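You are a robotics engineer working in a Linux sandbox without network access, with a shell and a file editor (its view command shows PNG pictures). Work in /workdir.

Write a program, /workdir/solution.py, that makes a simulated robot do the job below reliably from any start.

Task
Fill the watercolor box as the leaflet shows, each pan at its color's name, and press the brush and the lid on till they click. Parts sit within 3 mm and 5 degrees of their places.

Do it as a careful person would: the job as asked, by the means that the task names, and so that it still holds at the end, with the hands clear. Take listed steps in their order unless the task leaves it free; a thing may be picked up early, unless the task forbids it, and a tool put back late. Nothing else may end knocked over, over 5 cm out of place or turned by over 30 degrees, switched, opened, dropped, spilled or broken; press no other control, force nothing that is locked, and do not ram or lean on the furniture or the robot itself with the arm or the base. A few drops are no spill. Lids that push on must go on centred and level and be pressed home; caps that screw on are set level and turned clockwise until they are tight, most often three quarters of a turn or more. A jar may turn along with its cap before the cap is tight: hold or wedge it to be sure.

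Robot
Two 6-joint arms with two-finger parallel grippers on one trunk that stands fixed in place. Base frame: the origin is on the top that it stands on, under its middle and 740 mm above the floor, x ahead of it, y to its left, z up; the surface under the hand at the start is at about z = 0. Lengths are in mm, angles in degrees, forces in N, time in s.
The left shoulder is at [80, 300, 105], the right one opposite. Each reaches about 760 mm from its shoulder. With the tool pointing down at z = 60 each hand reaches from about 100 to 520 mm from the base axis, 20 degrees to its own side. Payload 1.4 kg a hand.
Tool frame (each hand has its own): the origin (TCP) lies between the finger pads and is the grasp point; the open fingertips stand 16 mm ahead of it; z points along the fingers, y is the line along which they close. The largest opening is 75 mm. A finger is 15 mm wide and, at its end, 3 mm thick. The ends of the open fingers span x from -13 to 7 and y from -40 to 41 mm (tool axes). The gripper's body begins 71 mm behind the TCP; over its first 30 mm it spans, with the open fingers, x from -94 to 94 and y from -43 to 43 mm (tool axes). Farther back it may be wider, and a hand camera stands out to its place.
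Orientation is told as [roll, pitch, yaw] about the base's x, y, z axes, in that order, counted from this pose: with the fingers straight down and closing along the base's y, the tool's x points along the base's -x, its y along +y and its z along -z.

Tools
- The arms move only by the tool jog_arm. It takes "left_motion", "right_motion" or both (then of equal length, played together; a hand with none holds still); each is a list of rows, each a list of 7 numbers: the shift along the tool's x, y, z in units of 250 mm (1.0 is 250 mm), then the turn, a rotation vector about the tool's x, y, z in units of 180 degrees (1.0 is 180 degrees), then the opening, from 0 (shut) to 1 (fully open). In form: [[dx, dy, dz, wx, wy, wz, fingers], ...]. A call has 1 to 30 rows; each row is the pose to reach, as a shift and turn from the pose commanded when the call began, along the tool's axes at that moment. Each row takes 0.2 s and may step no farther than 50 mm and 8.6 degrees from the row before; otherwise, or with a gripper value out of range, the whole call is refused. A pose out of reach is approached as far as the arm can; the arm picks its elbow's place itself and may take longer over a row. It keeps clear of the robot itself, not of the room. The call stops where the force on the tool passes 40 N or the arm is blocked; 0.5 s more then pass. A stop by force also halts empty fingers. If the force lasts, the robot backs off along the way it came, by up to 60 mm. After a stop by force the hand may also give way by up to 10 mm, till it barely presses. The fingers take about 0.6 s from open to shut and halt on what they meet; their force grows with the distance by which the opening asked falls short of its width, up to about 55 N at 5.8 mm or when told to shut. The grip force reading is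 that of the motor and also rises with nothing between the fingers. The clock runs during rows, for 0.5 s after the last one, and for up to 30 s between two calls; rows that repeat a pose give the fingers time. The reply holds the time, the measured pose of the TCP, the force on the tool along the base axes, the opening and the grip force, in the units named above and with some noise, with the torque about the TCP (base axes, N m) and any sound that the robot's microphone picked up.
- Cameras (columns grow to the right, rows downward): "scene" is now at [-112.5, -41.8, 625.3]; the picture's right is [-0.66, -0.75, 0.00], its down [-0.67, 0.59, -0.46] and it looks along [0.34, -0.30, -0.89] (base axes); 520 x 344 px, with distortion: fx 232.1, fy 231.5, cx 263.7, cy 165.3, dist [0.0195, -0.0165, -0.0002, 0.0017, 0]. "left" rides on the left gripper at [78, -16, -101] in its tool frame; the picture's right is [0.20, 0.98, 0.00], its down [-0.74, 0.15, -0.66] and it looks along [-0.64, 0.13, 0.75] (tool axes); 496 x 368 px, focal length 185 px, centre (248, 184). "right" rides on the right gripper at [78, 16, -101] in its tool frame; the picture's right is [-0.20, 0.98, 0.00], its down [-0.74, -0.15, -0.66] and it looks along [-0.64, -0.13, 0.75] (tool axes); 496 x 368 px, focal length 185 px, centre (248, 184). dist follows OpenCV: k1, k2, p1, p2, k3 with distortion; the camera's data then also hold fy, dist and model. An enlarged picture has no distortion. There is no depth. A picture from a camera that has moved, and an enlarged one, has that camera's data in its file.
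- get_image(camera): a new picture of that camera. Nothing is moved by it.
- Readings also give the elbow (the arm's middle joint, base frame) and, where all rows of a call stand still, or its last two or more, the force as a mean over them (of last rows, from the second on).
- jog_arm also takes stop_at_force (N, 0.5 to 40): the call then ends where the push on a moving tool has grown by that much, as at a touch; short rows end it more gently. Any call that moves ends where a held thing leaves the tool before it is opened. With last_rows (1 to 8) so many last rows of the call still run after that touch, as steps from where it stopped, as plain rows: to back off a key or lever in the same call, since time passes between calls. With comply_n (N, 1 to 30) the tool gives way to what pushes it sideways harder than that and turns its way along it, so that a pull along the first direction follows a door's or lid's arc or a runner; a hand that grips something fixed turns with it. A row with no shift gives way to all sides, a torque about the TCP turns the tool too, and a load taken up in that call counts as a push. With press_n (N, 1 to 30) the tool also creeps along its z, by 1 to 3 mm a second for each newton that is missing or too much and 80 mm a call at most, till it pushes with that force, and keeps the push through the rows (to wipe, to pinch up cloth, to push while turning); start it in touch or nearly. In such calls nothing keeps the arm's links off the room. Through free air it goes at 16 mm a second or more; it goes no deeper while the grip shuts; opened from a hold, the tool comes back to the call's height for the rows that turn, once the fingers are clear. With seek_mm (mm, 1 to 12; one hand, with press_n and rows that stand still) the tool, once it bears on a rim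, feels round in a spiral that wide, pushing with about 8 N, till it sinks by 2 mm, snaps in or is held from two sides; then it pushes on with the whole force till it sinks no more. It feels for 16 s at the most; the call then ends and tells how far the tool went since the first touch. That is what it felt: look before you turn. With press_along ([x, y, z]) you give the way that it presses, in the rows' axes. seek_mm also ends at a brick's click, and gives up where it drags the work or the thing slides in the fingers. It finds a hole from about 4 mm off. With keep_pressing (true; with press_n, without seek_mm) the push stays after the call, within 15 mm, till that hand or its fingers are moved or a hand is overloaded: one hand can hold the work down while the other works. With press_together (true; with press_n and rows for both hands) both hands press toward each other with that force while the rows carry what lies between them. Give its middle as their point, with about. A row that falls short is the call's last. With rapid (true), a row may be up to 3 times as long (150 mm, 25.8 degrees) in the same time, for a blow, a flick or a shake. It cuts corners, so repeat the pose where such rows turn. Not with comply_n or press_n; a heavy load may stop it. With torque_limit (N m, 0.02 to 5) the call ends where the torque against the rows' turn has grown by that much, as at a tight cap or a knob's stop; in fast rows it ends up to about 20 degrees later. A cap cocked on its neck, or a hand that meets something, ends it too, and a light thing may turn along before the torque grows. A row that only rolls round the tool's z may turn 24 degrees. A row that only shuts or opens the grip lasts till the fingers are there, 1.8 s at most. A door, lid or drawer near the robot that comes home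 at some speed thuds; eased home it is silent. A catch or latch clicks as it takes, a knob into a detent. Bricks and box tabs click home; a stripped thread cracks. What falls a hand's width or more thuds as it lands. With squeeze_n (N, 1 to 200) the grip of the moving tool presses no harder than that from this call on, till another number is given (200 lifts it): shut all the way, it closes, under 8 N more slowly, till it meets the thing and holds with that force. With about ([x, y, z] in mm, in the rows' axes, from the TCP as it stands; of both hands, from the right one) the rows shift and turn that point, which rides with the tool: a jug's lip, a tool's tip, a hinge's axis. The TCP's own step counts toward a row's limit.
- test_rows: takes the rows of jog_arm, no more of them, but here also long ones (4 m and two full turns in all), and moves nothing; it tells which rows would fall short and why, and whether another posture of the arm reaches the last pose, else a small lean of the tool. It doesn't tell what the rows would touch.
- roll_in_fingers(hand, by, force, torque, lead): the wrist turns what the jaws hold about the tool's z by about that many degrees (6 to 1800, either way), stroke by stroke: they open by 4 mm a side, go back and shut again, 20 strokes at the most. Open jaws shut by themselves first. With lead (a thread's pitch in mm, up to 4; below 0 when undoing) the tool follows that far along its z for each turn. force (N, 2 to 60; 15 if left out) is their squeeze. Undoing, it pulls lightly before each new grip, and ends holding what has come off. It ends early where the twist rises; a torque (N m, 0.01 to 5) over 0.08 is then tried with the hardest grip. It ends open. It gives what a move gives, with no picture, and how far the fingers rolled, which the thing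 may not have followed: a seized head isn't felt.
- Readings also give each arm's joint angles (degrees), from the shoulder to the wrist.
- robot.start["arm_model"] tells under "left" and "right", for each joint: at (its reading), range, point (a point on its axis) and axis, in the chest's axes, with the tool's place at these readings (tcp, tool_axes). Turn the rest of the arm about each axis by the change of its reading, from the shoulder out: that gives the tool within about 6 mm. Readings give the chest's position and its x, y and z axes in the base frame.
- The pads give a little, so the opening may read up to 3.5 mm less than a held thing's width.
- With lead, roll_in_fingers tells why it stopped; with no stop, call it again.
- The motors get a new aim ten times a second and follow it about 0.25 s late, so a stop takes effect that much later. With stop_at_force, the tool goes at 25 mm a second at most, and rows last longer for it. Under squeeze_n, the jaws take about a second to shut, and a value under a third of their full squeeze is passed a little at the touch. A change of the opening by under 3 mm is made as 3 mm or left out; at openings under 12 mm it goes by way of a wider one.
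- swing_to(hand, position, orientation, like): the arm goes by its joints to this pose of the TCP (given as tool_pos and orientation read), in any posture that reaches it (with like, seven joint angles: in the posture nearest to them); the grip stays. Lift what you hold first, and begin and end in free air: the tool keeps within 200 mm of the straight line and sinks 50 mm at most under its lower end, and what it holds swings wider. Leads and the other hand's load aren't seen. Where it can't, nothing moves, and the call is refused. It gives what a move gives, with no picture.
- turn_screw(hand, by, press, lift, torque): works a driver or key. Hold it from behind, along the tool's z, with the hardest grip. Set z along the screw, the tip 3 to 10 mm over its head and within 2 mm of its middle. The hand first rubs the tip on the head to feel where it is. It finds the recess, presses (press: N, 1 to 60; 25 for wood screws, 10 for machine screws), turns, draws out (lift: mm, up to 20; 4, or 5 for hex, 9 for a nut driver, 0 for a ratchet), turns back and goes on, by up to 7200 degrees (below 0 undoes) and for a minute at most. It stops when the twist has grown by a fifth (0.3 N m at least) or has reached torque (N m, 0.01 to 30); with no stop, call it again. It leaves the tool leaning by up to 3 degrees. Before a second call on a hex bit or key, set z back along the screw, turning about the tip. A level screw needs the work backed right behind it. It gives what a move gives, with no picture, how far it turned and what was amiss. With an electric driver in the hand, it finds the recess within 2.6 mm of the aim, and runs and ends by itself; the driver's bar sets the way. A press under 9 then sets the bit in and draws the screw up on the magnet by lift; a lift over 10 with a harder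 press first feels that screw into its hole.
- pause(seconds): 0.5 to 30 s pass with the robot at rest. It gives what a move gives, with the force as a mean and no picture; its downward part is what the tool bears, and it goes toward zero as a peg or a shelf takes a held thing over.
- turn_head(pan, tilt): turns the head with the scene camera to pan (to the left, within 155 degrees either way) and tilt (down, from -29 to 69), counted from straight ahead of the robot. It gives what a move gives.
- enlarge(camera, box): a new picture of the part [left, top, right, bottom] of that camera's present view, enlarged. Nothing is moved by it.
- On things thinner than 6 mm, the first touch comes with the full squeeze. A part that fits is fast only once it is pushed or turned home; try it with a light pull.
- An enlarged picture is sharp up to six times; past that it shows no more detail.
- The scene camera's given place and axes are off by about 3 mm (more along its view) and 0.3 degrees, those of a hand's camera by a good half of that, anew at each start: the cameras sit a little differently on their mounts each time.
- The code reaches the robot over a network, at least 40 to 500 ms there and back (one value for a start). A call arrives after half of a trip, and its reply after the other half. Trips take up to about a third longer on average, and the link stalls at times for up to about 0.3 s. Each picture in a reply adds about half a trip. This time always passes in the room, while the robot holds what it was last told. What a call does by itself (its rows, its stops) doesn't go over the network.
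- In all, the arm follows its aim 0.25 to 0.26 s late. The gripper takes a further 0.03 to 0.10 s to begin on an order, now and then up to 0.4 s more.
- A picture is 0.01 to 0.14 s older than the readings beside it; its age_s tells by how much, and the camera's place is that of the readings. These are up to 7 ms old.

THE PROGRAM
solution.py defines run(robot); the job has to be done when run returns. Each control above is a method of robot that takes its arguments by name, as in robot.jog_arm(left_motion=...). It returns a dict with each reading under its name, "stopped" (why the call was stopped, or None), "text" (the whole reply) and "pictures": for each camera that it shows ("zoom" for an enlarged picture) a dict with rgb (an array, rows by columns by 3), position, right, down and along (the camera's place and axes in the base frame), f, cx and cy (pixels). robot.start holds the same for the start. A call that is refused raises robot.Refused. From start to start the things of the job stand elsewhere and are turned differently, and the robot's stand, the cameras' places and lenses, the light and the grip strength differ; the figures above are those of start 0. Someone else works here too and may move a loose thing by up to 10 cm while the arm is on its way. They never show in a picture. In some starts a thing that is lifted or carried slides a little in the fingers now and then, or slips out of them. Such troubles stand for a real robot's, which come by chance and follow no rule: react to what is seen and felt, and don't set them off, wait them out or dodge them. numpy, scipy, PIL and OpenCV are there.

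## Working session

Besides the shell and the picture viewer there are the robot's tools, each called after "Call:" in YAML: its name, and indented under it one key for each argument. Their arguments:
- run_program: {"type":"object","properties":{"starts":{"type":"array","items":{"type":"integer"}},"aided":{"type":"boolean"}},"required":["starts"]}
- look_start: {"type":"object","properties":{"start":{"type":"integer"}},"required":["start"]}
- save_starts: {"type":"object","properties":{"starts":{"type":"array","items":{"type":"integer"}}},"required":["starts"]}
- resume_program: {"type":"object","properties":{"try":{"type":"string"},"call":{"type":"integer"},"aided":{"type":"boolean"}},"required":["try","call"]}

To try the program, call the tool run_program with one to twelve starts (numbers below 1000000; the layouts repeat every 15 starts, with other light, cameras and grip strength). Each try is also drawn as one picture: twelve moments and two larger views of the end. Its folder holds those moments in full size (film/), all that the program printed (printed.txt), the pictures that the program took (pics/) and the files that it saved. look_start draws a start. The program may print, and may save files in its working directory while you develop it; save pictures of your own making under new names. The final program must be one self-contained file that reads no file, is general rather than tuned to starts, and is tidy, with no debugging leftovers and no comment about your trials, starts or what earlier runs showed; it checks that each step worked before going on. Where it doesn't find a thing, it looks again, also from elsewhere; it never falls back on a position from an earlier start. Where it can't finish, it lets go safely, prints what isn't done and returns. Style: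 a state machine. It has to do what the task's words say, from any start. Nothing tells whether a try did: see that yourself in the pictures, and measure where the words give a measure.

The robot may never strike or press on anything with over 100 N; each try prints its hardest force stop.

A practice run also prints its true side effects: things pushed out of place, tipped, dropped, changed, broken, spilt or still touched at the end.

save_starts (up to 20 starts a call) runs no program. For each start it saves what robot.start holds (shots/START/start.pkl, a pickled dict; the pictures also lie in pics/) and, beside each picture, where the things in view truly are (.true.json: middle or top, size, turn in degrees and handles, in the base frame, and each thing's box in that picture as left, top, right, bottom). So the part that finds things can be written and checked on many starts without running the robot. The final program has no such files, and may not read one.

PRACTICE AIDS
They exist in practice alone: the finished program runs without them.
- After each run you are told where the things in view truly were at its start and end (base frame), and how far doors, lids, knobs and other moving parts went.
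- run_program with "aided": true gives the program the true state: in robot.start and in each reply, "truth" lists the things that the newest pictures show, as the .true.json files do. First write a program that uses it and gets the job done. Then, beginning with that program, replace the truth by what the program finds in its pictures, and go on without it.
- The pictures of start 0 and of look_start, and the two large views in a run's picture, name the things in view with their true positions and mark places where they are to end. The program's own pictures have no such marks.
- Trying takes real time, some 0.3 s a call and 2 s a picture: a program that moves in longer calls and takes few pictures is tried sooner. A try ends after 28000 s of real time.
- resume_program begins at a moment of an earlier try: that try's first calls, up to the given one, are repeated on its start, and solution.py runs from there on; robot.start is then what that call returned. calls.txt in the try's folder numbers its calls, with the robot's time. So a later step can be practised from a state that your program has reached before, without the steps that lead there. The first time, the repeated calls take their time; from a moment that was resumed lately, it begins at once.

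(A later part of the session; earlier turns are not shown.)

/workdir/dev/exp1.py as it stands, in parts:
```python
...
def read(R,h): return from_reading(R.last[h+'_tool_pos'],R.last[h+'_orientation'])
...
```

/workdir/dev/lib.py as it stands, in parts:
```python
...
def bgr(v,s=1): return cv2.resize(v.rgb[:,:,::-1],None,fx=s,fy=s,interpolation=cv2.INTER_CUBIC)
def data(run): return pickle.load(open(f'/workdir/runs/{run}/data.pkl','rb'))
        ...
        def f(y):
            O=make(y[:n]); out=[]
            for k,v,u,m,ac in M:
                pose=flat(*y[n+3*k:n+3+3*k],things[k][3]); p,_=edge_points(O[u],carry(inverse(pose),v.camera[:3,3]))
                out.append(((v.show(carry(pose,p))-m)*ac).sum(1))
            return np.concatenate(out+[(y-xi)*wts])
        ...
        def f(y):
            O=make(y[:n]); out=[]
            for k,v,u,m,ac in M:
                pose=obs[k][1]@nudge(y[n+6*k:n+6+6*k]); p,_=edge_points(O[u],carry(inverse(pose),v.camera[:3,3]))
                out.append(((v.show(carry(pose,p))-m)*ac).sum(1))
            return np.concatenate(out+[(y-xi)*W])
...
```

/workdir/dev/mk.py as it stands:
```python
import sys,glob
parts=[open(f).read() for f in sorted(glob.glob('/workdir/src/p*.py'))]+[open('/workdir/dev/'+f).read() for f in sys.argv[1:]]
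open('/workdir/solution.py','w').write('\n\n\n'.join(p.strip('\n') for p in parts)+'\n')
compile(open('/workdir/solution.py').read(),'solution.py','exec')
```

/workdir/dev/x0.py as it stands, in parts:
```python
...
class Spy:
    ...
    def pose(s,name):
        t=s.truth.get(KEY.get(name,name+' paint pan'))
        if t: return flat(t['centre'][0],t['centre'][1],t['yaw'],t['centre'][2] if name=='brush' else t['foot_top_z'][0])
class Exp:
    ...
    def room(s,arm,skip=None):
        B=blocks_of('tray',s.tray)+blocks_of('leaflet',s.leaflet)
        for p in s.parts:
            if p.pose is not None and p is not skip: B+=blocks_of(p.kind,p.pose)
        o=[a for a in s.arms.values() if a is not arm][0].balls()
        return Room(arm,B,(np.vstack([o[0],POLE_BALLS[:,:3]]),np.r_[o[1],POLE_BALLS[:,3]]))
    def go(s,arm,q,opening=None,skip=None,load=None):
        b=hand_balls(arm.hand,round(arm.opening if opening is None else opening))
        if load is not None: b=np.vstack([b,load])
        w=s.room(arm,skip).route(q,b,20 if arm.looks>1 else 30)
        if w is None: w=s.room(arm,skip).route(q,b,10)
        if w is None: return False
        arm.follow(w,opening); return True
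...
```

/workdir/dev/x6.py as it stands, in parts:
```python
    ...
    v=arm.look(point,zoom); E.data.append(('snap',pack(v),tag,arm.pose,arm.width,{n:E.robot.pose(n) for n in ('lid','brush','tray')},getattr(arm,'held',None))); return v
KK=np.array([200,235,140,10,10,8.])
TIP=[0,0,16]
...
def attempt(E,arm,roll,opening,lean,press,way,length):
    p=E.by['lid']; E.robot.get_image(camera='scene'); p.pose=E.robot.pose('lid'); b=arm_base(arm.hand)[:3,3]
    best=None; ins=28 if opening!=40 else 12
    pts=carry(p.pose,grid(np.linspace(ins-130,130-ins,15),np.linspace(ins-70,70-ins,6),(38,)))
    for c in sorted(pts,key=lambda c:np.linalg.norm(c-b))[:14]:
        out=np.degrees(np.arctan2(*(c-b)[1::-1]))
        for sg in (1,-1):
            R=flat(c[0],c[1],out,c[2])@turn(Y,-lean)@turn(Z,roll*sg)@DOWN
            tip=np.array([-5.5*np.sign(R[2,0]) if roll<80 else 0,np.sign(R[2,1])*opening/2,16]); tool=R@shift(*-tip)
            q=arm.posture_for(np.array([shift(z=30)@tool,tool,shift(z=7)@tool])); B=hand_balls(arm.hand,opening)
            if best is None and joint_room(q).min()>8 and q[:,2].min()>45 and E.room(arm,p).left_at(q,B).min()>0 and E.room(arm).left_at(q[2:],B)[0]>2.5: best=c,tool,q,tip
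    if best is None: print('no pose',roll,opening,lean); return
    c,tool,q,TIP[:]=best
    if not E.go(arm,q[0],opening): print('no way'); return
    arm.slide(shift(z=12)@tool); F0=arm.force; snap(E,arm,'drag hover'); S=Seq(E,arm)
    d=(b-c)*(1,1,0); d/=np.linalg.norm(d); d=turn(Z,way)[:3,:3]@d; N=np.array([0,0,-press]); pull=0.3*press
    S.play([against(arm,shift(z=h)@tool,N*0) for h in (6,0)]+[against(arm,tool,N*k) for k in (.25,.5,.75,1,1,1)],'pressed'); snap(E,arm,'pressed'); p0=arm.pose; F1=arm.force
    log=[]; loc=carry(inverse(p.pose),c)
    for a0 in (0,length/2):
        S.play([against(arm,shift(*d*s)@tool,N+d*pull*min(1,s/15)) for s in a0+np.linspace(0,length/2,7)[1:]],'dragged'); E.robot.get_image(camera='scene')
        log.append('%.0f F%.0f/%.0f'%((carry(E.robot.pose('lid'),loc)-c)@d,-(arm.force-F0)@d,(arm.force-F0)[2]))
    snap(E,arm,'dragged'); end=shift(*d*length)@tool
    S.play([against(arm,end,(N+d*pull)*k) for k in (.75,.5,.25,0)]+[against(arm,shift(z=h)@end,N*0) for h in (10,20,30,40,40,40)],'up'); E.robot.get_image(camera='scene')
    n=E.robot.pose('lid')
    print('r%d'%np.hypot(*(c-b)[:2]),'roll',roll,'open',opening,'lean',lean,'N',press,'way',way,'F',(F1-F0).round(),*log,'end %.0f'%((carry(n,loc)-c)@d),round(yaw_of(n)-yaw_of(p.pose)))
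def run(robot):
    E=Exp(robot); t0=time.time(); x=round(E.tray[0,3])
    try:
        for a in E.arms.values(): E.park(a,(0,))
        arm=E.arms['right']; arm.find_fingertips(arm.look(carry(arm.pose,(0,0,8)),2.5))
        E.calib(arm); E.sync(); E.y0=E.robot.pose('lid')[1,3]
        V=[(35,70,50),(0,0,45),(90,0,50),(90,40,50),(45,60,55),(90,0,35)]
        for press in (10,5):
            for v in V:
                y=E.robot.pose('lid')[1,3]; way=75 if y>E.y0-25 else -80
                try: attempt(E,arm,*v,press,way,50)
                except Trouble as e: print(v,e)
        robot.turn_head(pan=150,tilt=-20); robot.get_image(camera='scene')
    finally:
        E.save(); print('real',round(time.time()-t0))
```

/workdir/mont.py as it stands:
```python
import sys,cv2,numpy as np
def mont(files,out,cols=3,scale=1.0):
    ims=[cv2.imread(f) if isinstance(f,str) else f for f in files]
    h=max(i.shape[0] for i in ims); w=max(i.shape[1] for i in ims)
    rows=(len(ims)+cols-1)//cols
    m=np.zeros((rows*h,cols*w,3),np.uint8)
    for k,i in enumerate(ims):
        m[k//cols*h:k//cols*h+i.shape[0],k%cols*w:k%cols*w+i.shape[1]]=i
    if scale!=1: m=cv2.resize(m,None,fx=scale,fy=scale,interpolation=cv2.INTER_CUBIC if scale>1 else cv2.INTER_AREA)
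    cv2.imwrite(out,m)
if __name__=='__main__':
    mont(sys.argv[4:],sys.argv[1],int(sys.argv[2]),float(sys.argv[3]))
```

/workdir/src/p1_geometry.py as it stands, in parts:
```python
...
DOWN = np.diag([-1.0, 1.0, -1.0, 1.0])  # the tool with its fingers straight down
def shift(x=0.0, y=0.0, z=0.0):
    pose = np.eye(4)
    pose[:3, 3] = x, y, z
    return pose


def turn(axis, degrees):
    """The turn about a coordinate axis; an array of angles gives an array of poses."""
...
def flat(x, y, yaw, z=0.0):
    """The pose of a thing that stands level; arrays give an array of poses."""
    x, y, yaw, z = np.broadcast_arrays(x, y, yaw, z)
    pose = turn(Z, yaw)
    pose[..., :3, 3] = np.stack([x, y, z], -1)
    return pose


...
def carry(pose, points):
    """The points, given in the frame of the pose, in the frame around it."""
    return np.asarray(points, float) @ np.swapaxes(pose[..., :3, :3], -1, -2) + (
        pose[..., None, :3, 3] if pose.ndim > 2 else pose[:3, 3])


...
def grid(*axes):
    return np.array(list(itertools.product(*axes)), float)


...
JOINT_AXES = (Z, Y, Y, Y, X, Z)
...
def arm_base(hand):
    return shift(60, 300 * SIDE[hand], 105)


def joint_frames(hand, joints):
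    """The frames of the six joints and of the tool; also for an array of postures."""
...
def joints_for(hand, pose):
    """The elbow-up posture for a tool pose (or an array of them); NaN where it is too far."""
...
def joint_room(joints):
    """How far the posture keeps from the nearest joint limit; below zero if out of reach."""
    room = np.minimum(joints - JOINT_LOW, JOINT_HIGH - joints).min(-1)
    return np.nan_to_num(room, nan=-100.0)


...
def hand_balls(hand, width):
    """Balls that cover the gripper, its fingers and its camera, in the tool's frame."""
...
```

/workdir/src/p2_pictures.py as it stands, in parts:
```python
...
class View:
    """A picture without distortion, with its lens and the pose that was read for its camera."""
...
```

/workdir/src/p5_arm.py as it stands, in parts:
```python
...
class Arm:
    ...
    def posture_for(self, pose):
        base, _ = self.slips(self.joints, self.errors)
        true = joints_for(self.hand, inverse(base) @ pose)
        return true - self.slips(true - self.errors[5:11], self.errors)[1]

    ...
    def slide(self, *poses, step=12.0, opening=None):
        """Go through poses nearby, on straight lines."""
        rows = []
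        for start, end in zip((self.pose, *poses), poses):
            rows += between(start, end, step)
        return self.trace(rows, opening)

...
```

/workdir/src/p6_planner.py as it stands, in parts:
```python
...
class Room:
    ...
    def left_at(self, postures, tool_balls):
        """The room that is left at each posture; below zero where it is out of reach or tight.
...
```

```bash
cd /workdir/dev; cat > t3.py <<'EOF'
from lib import *
def jac(hand,q,tip=0):
    F=joint_frames(hand,q); p=carry(F[-1],(0,0,tip))
    return np.array([np.r_[np.cross(f[:3,a],p-f[:3,3])/1000,f[:3,a]] for f,a in zip(F,JOINT_AXES)])
A=[];
for run in ('017_start2','017_start6','017_start4'):
    k=0
    for d in data(run):
        if d[0]=='log':
            t=-jac('right',d[3])@d[4]; e=d[2]-d[3]
            if d[1]=='start': t0=t; k+=1
            else: A.append((e,t-t0))
            if run[-1]=='2' and k<5: print('%-8s'%d[1],'q',d[3].round(),'e',e.round(1),'tau',t.round(1),'F',d[4][:3].round(1),'z %.1f'%carry(d[5],(0,0,16))[2])
A=np.array(A)
for j in range(6):
    e,t=np.radians(A[:,0,j]),A[:,1,j]; r=least_squares(lambda k:(k[0]*e+k[1]-t),[50,0],loss='soft_l1',f_scale=.2); print(j,r.x,np.median(abs(r.fun)))
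for r in (660,670,680,690,700):
    print(r,[(roll,lean,int(np.nan_to_num(joints_for('right',flat(60+r,-300,0,38)@turn(Y,-lean)@turn(Z,roll)@DOWN@shift(z=-16))[2]))) for roll,lean in ((90,35),(90,38),(90,40),(90,50),(90,60),(0,45),(0,50),(0,55),(0,58))])
ims=[]
D=[d for d in data('017_start6') if d[0]=='snap']
for k in (0,1,2,3,4,5,9,10,11): ims.append(bgr(View(*D[k][1]),2)[80:560,190:800])
mont(ims,'/workdir/pics/m.png',3,1)
EOF
python3 t3.py
```

```text
start    q [ 17.  51.  63.  17.   5. -30.] e [0. 0. 0. 0. 0. 0.] tau [-0.3  0.   1.4  1.3  0.2  0. ] F [ 7.2  2.5 -0.7] z 36.3
pressed  q [ 17.  52.  64.  17.   4. -30.] e [-0.   1.4  0.7  9.7 -2.4  3.2] tau [ 0.6  8.7  5.2  1.9 -0.8  0.6] F [-2.7 -1.8 14.4] z 16.8
dragged  q [ 14.  50.  68.  15.   4. -31.] e [-0.2  1.2  1.2 10.  -0.8  2.2] tau [-1.4  8.3  5.5  2.3 -0.1  0.2] F [-0.7  2.3 13.4] z 15.1
dragged  q [ 12.  49.  71.  13.  -1. -30.] e [-0.6  0.6  1.8 10.3  2.7 -0.5] tau [-3.   7.5  6.1  3.   0.8 -0.2] F [ 4.1  5.9 11.6] z 13.5
up       q [ 12.  46.  65.  21.   1. -33.] e [ 0.  -0.5  0.6 -0.3  0.3 -0.1] tau [-0.3 -0.6 -0.4 -0.1  0.1 -0.1] F [-0.1  0.5 -1. ] z 64.3
start    q [ 16.  48.  71.  12.   4. -85.] e [0. 0. 0. 0. 0. 0.] tau [-0.4  1.1  0.8  0.3  0.   0. ] F [0.  0.7 1.9] z 51.2
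pressed  q [ 16.  50.  73.  10.   3. -85.] e [ 0.2  1.2  0.8 11.1 -1.5  2.4] tau [-0.6  9.8  6.2  2.5 -0.5  0.4] F [-2.7  0.5 16. ] z 28.4
dragged  q [ 13.  48.  76.   8.   1. -87.] e [-0.2  0.9  1.2 12.5  1.6  2.8] tau [-2.3  8.1  6.4  3.1  0.4  0.5] F [ 3.5  4.2 12.4] z 29.4
dragged  q [ 11.  48.  79.  12.   1. -88.] e [-0.8 -0.3  1.4  7.4  0.7  2. ] tau [ 0.7 -0.7 -1.6 -1.  -0.3 -0.2] F [-5.  -1.8 -0.4] z 1.9
start    q [ 17.  41.  87.   3.   4. -85.] e [0. 0. 0. 0. 0. 0.] tau [ 1.1  1.3  1.3  0.6 -0.3  0.2] F [ 2.4 -1.5  2.1] z 35.2
pressed  q [ 16.  43.  88.   2.   4. -85.] e [ 0.1  1.1  1.  10.8 -1.9  2.1] tau [-0.5  9.6  5.7  2.5 -0.6  0.4] F [-4.9 -0.2 16.6] z 11.4
dragged  q [ 14.  42.  91.  -0.   0. -87.] e [-0.5  0.9  1.1 12.6  3.1  3.5] tau [-3.5  7.2  6.   2.9  0.7  0.6] F [ 2.5  6.2 11.6] z 11.7
dragged  q [ 11.  40.  94.  -2.  -3. -88.] e [-0.7  0.9  0.8 13.2  4.5  2.4] tau [-4.4  6.3  5.9  2.9  1.2  0.4] F [ 4.8  8.2 10. ] z 10.6
up       q [ 11.  36.  89.   6.  -0. -89.] e [ 0.1 -0.2  0.1  0.1  0.1 -0. ] tau [-0.  0. -0.  0.  0. -0.] F [-0.2  0.   0. ] z 60.8
start    q [ 16.  47.  74.   5.   5. -40.] e [0. 0. 0. 0. 0. 0.] tau [-0.1  0.2  1.5  1.   0.2  0.2] F [ 6.7  1.5 -0.2] z 35.7
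pressed  q [ 16.  49.  76.   3.   5. -38.] e [ 0.1  1.2  1.2 10.5 -1.9  1.5] tau [-0.7 10.8  6.9  2.7 -0.1  0.2] F [-1.9  0.6 18.4] z 14.8
dragged  q [ 14.  47.  80.   0.   1. -39.] e [-0.7  0.9  1.2 13.2  3.1  1. ] tau [-3.8  8.2  6.7  3.3  0.9  0.1] F [ 3.7  6.9 12.6] z 15.3
dragged  q [ 11.  45.  82.  -1.  -2. -39.] e [-0.6  0.8  1.5 12.8  4.5 -0.6] tau [-4.1  7.5  5.6  2.7  1.  -0.1] F [ 0.3  7.1 11.8] z 14.2
up       q [ 11.  42.  77.   8.   1. -42.] e [ 0.  -0.6  0.8 -0.4  0.3 -0.5] tau [-0.5 -0.9 -0.6 -0.2  0.2 -0.1] F [-0.1  0.8 -1.5] z 62.5
0 [242.35  -0.41] 0.7208245727458732
1 [315.2    1.76] 1.227929303312611
2 [100.81   1.44] 1.502489247951552
3 [13.5  -0.22] 0.4691372669158392
4 [13.19  0.08] 0.16597785007713872
5 [ 9.03 -0.02] 0.08725399280902424
660 [(90, 35, 21), (90, 38, 40), (90, 40, 47), (90, 50, 69), (90, 60, 83), (0, 45, 30), (0, 50, 50), (0, 55, 62), (0, 58, 68)]
670 [(90, 35, 0), (90, 38, 28), (90, 40, 38), (90, 50, 64), (90, 60, 79), (0, 45, 0), (0, 50, 43), (0, 55, 57), (0, 58, 63)]
680 [(90, 35, 0), (90, 38, 0), (90, 40, 25), (90, 50, 59), (90, 60, 75), (0, 45, 0), (0, 50, 32), (0, 55, 51), (0, 58, 58)]
690 [(90, 35, 0), (90, 38, 0), (90, 40, 0), (90, 50, 53), (90, 60, 70), (0, 45, 0), (0, 50, 0), (0, 55, 43), (0, 58, 52)]
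700 [(90, 35, 0), (90, 38, 0), (90, 40, 0), (90, 50, 46), (90, 60, 65), (0, 45, 0), (0, 50, 0), (0, 55, 33), (0, 58, 44)]
```

View /workdir/pics/m.png

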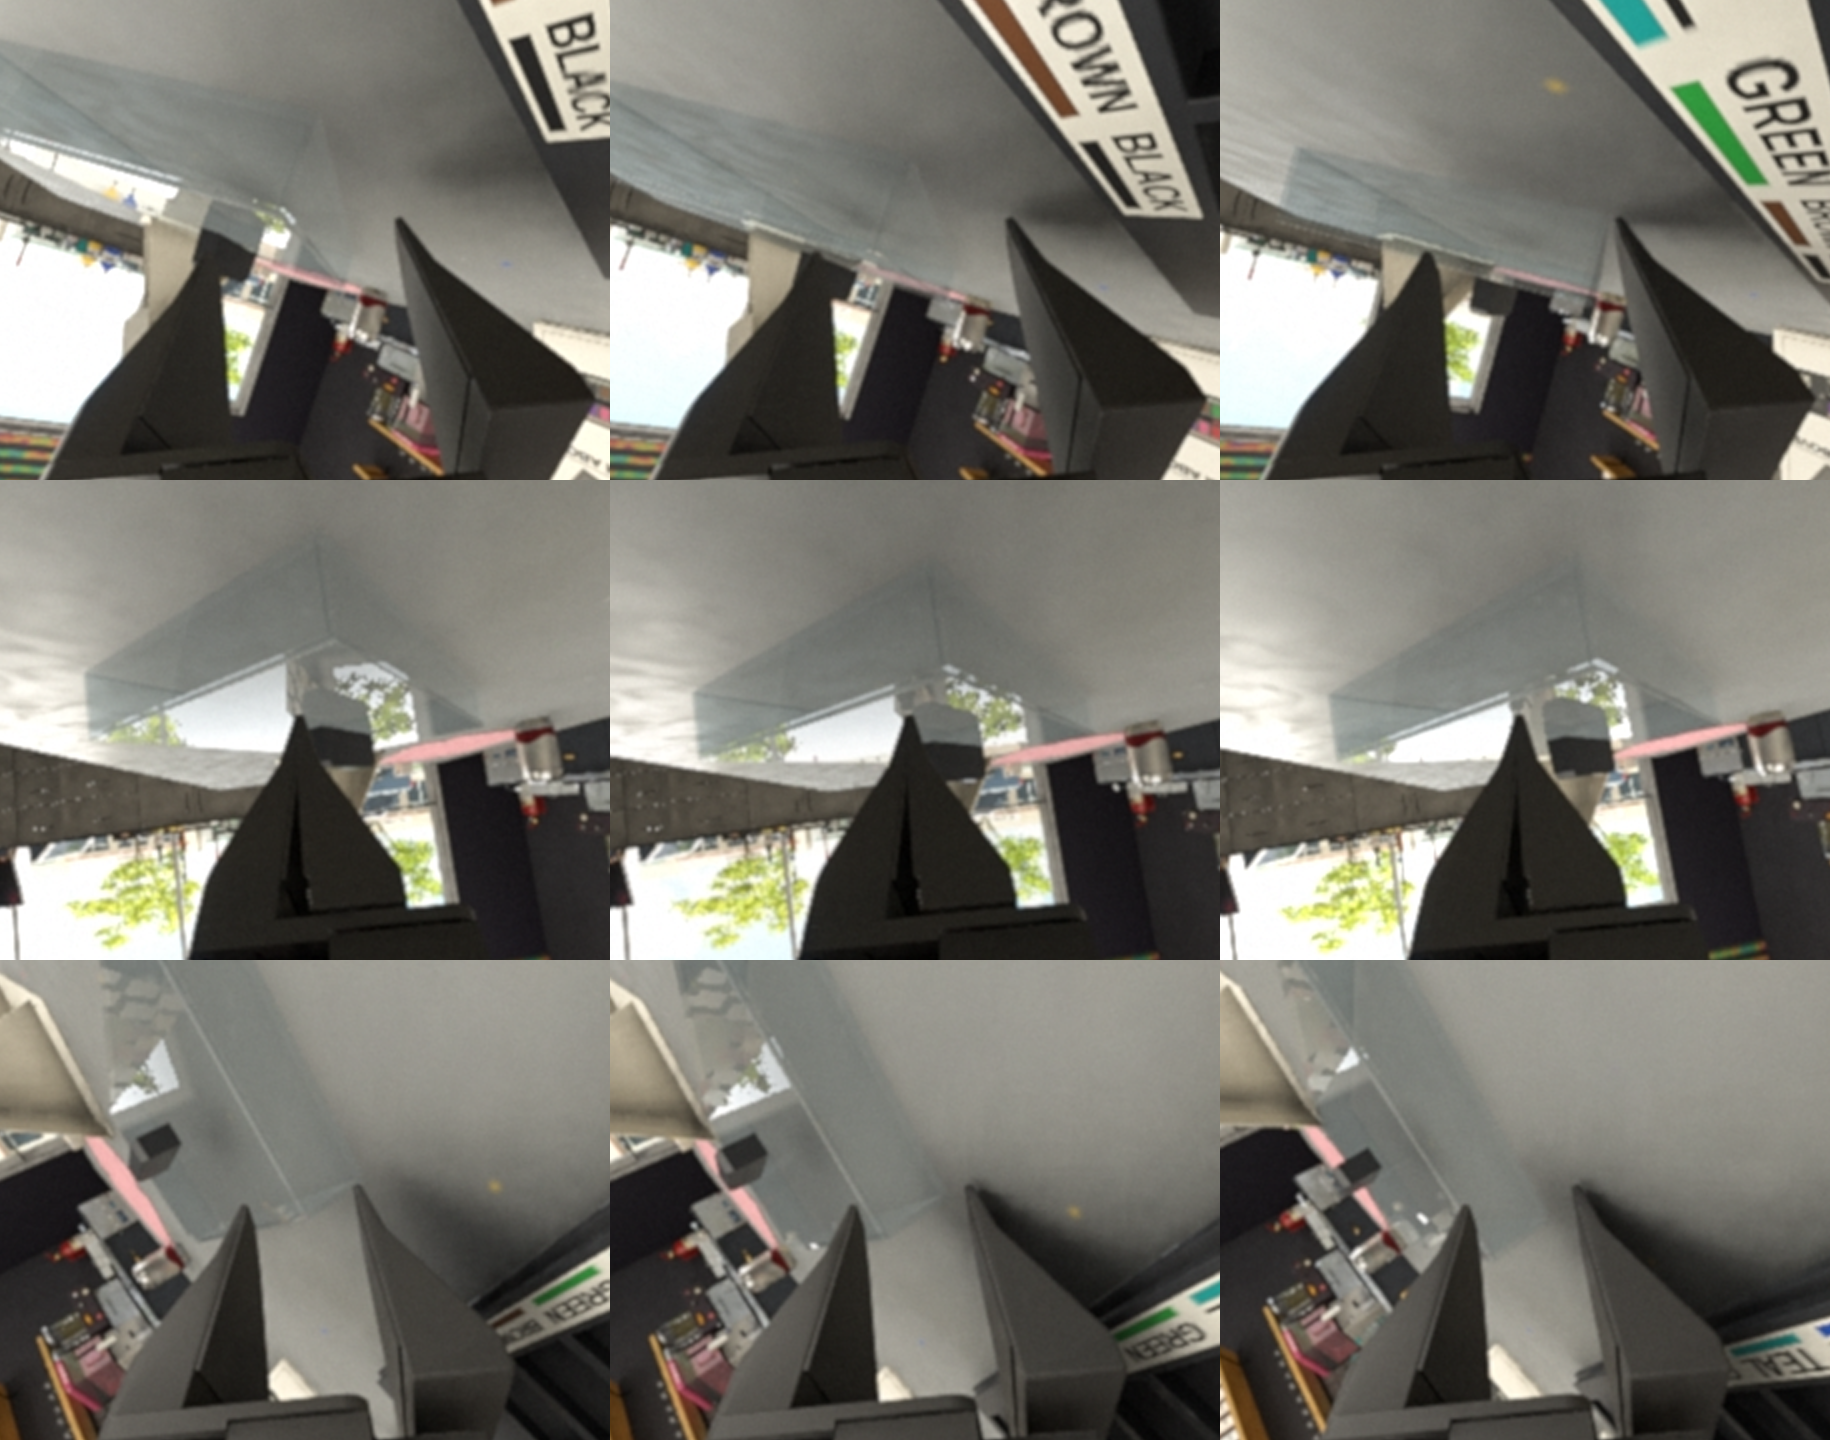

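```bash
cd /workdir/dev; python3 - <<'EOF'
s=open('x6.py').read()
s=s.replace("KK=np.array([200,235,140,10,10,8.])","KK=np.array([200,200,110,10,10,8.])")
a=s.index('    best=None; ins='); b=s.index("    if best is None: print('no pose'")
s=s[:a]+'''    best=None; score=-1e9
    L=grid(np.linspace(-120,120,61),np.linspace(-60,60,31),(38,)); ins=np.minimum(130.5-abs(L[:,0]),70.5-abs(L[:,1])); pts=carry(p.pose,L); r=np.hypot(*(pts-b)[:,:2].T); keep=(r<r.min()+45)&(ins<30)
    pts,ins,r=pts[keep],ins[keep],r[keep]; out=np.degrees(np.arctan2(*(pts-b)[:,1::-1].T)); B=hand_balls(arm.hand,opening)
    for sg in (1,-1):
        R=flat(pts[:,0],pts[:,1],out,38)@turn(Y,-lean)@turn(Z,roll*sg)@DOWN
        tip=np.array([-4*np.sign(R[0,2,0]) if roll<85 else 0,np.sign(R[0,2,1])*opening/2,16]); tool=R@shift(*-tip)
        q=arm.posture_for(np.array([shift(z=30)@tool,tool,shift(z=8)@tool]))
        ok=(joint_room(q).min(0)>8)&(q[...,2].min(0)>42)&(E.room(arm,p).left_at(q,B).min(0)>0)&(E.room(arm).left_at(q[2],B)>3)
        sc=np.where(ok,np.minimum(ins,22)-r/6,-1e9); i=sc.argmax()
        if sc[i]>score: score=sc[i]; best=pts[i],tool[i],q[:,i],tip; info='ins %d sg %d elbow %d'%(ins[i],sg,q[1,i,2])
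'''+s[b:]
s=s.replace("print('r%d'%np.hypot(*(c-b)[:2]),","print(info,'r%d'%np.hypot(*(c-b)[:2]),")
s=s.replace("for k in (.25,.5,.75,1,1,1)]","for k in np.r_[np.linspace(0,1,8)[1:],1]]")
a=s.index("        V=[(35"); b=s.index("        robot.turn_head")
s=s[:a]+'''        V=[(90,32,50),(65,36,50),(70,32,55),(60,38,48)]; x0=E.robot.pose('lid')[0,3]
        for press in (8,5,11):
            for v in V:
                try:
                    attempt(E,arm,*v,press,0,44)
                    back=x0-E.robot.pose('lid')[0,3]
                    if back>15: push_back(E,arm,back)
                except Trouble as e: print(v,e)
'''+s[b:]
s=s.replace("def run(robot):","""def push_back(E,arm,back):
    p=E.by['lid']; p.pose=E.robot.pose('lid'); b=arm_base(arm.hand)[:3,3]
    c=min(carry(p.pose,grid((-45,45),(-70.5,70.5),(15,))),key=lambda c:np.linalg.norm(c-b)); out=np.degrees(np.arctan2(*(c-b)[1::-1]))
    tool=flat(c[0],c[1],out,22)@turn(Y,-62)@turn(Z,90)@DOWN@shift(z=-16)
    if E.go(arm,arm.posture_for(shift(-18,0,25)@tool),0):
        arm.slide(shift(-18)@tool,shift(back-5)@tool,shift(back-25,0,35)@tool,step=6); E.robot.get_image(camera='scene')
def run(robot):""")
open('x6.py','w').write(s)
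EOF
python3 mk.py x0.py x6.py
```

```text
(no output)
```

Call:
run_program:
  starts: [4,7]
  aided: true

```text
start 4: the program ran to its end; ended at 266 s after 174 calls; force stops 2, the hardest at 40 N; side effects: none; picture: runs/018_start4/film.png
truly, at the start (base frame, mm): watercolor tray middle [503.0, -43.0, 14.0], turned 3.0 degrees; yellow paint pan middle [261.0, 21.0, 7.0], turned 17.0 degrees; orange paint pan middle [255.0, -67.0, 7.0], turned -18.0 degrees; red paint pan middle [92.0, 121.0, 7.0], turned -107.0 degrees; pink paint pan middle [166.0, 50.0, 7.0], turned 99.0 degrees; purple paint pan middle [213.0, -175.0, 7.0], turned 117.0 degrees; blue paint pan middle [377.0, 112.0, 7.0], turned -41.0 degrees; teal paint pan middle [298.0, 92.0, 7.0], turned 89.0 degrees; green paint pan middle [321.0, -53.0, 7.0], turned -34.0 degrees; brown paint pan middle [334.0, -215.0, 7.0], turned -112.0 degrees; black paint pan middle [316.0, 41.0, 7.0], turned -18.0 degrees; amber vial middle [285.0, 137.0, 15.0], turned 15.0 degrees; steel water cup middle [420.0, -163.0, 14.0], turned -75.0 degrees; square mixing dish middle [105.0, -48.0, 9.0], turned 77.0 degrees; travel brush middle [605.0, 118.0, 17.0], turned -29.0 degrees; clear lid middle [785.0, -20.0, 30.0], turned 83.0 degrees
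truly, at the end (base frame, mm): watercolor tray middle [509.0, -40.0, 14.0], turned 4.0 degrees; blue paint pan middle [377.0, 112.0, 7.0], turned -41.0 degrees; amber vial middle [285.0, 137.0, 15.0], turned 15.0 degrees; clear lid middle [778.0, -82.0, 30.0], turned 85.0 degrees; leaflet middle [526.0, 278.0, 133.0], turned -2.0 degrees
ins 14 sg 1 elbow 69 r677 roll 90 open 32 lean 50 N 8 way 0 F [ 3.  1. 11.] 11 F12/6 31 F12/6 end 31 -5
STOP stopped in row 4 (right hand): the force on the tool passed its limit 
(65, 36, 50) stop
ins 14 sg 1 elbow 75 r667 roll 70 open 32 lean 55 N 8 way 0 F [ 1.  1. 11.] 9 F6/8 18 F11/6 end 18 -2
ins 22 sg 1 elbow 56 r675 roll 60 open 38 lean 48 N 8 way 0 F [ 0.  0. 12.] 0 F4/12 0 F8/7 end 0 0
ins 14 sg 1 elbow 75 r665 roll 90 open 32 lean 50 N 5 way 0 F [-1.  0.  8.] 1 F8/5 1 F7/3 end 1 0
STOP stopped in row 5 (right hand): the held thing left the tool; the comma
(65, 36, 50) stop
ins 14 sg 1 elbow 77 r661 roll 70 open 32 lean 55 N 5 way 0 F [-0. -0.  8.] 13 F4/5 31 F5/6 end 31 -4
ins 22 sg 1 elbow 61 r667 roll 60 open 38 lean 48 N 5 way 0 F [6. 1. 8.] 0 F7/6 0 F9/3 end 0 0
ins 14 sg 1 elbow 78 r657 roll 90 open 32 lean 50 N 11 way 0 F [ 6.  2. 14.] 9 F15/13 29 F14/14 end 28 -4
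STOP stopped in row 4 (right hand): the force on the tool passed its limit 
(65, 36, 50) stop
ins 14 sg 1 elbow 80 r654 roll 70 open 32 lean 55 N 11 way 0 F [-10.  -2.  18.] 6 F-5/17 6 F5/11 end 6 0
ins 22 sg 1 elbow 65 r658 roll 60 open 38 lean 48 N 11 way 0 F [ 3.  3. 20.] 1 F13/18 1 F19/12 end 1 0
real 453

start 7: the program ran to its end; ended at 232 s after 154 calls; force stops 1, the hardest at 40 N; side effects: none; picture: runs/018_start7/film.png
truly, at the start (base frame, mm): watercolor tray middle [523.0, -121.0, 14.0], turned 143.0 degrees; yellow paint pan middle [376.0, 64.0, 7.0], turned 63.0 degrees; orange paint pan middle [234.0, -151.0, 7.0], turned -157.0 degrees; red paint pan middle [167.0, 48.0, 7.0], turned -19.0 degrees; pink paint pan middle [103.0, -20.0, 7.0], turned -11.0 degrees; purple paint pan middle [179.0, -262.0, 7.0], turned -75.0 degrees; blue paint pan middle [347.0, 121.0, 7.0], turned 167.0 degrees; teal paint pan middle [219.0, 57.0, 7.0], turned -28.0 degrees; green paint pan middle [313.0, 46.0, 7.0], turned -6.0 degrees; brown paint pan middle [341.0, -29.0, 7.0], turned 95.0 degrees; black paint pan middle [208.0, -20.0, 7.0], turned -34.0 degrees; amber vial middle [273.0, -14.0, 15.0], turned -178.0 degrees; steel water cup middle [464.0, 87.0, 14.0], turned 91.0 degrees; square mixing dish middle [267.0, 239.0, 9.0], turned -10.0 degrees; travel brush middle [576.0, 102.0, 17.0], turned -30.0 degrees; clear lid middle [776.0, 21.0, 30.0], turned 86.0 degrees
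truly, at the end (base frame, mm): watercolor tray middle [516.0, -123.0, 14.0], turned 142.0 degrees; yellow paint pan middle [376.0, 64.0, 7.0], turned 63.0 degrees; blue paint pan middle [347.0, 121.0, 7.0], turned 167.0 degrees; steel water cup middle [464.0, 87.0, 14.0], turned 91.0 degrees; square mixing dish middle [267.0, 239.0, 9.0], turned -10.0 degrees; travel brush middle [576.0, 102.0, 17.0], turned -30.0 degrees; clear lid middle [763.0, 16.0, 30.0], turned 87.0 degrees; brush rest middle [576.0, 102.0, 8.0], turned -30.0 degrees; leaflet middle [542.0, 281.0, 133.0], turned 1.0 degrees
ins 14 sg 1 elbow 58 r684 roll 90 open 32 lean 50 N 8 way 0 F [-7. -3. 12.] 5 F3/10 5 F12/5 end 5 -1
ins 14 sg 1 elbow 51 r679 roll 65 open 36 lean 50 N 8 way 0 F [-2. -2. 13.] 0 F7/7 0 F8/6 end 0 0
ins 14 sg 1 elbow 62 r679 roll 70 open 32 lean 55 N 8 way 0 F [ 5.  2. 14.] 0 F19/7 0 F21/6 end 0 0
no pose 60 38 48
ins 14 sg 1 elbow 61 r679 roll 90 open 32 lean 50 N 5 way 0 F [3. 1. 5.] 0 F9/2 0 F10/3 end 0 0
ins 14 sg 1 elbow 51 r679 roll 65 open 36 lean 50 N 5 way 0 F [7. 4. 7.] 1 F20/4 1 F18/4 end 1 0
ins 14 sg 1 elbow 63 r678 roll 70 open 32 lean 55 N 5 way 0 F [-2. -0.  7.] 4 F-1/3 4 F3/3 end 4 -1
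ins 10 sg 1 elbow 51 r669 roll 60 open 38 lean 48 N 5 way 0 F [-6. -2.  7.] 0 F-3/2 0 F1/4 end 0 0
ins 14 sg 1 elbow 63 r674 roll 90 open 32 lean 50 N 11 way 0 F [-8. -2. 19.] 7 F4/14 10 F13/10 end 10 1
ins 18 sg 1 elbow 48 r683 roll 65 open 36 lean 50 N 11 way 0 F [-2. -0. 18.] -0 F10/15 -0 F13/10 end -0 0
ins 14 sg 1 elbow 63 r678 roll 70 open 32 lean 55 N 11 way 0 F [-9. -2. 17.] 6 F4/13 6 F9/10 end 6 0
STOP stopped in row 6 (right hand): the force on the tool passed its limit 
(60, 38, 48) stop
real 399
```

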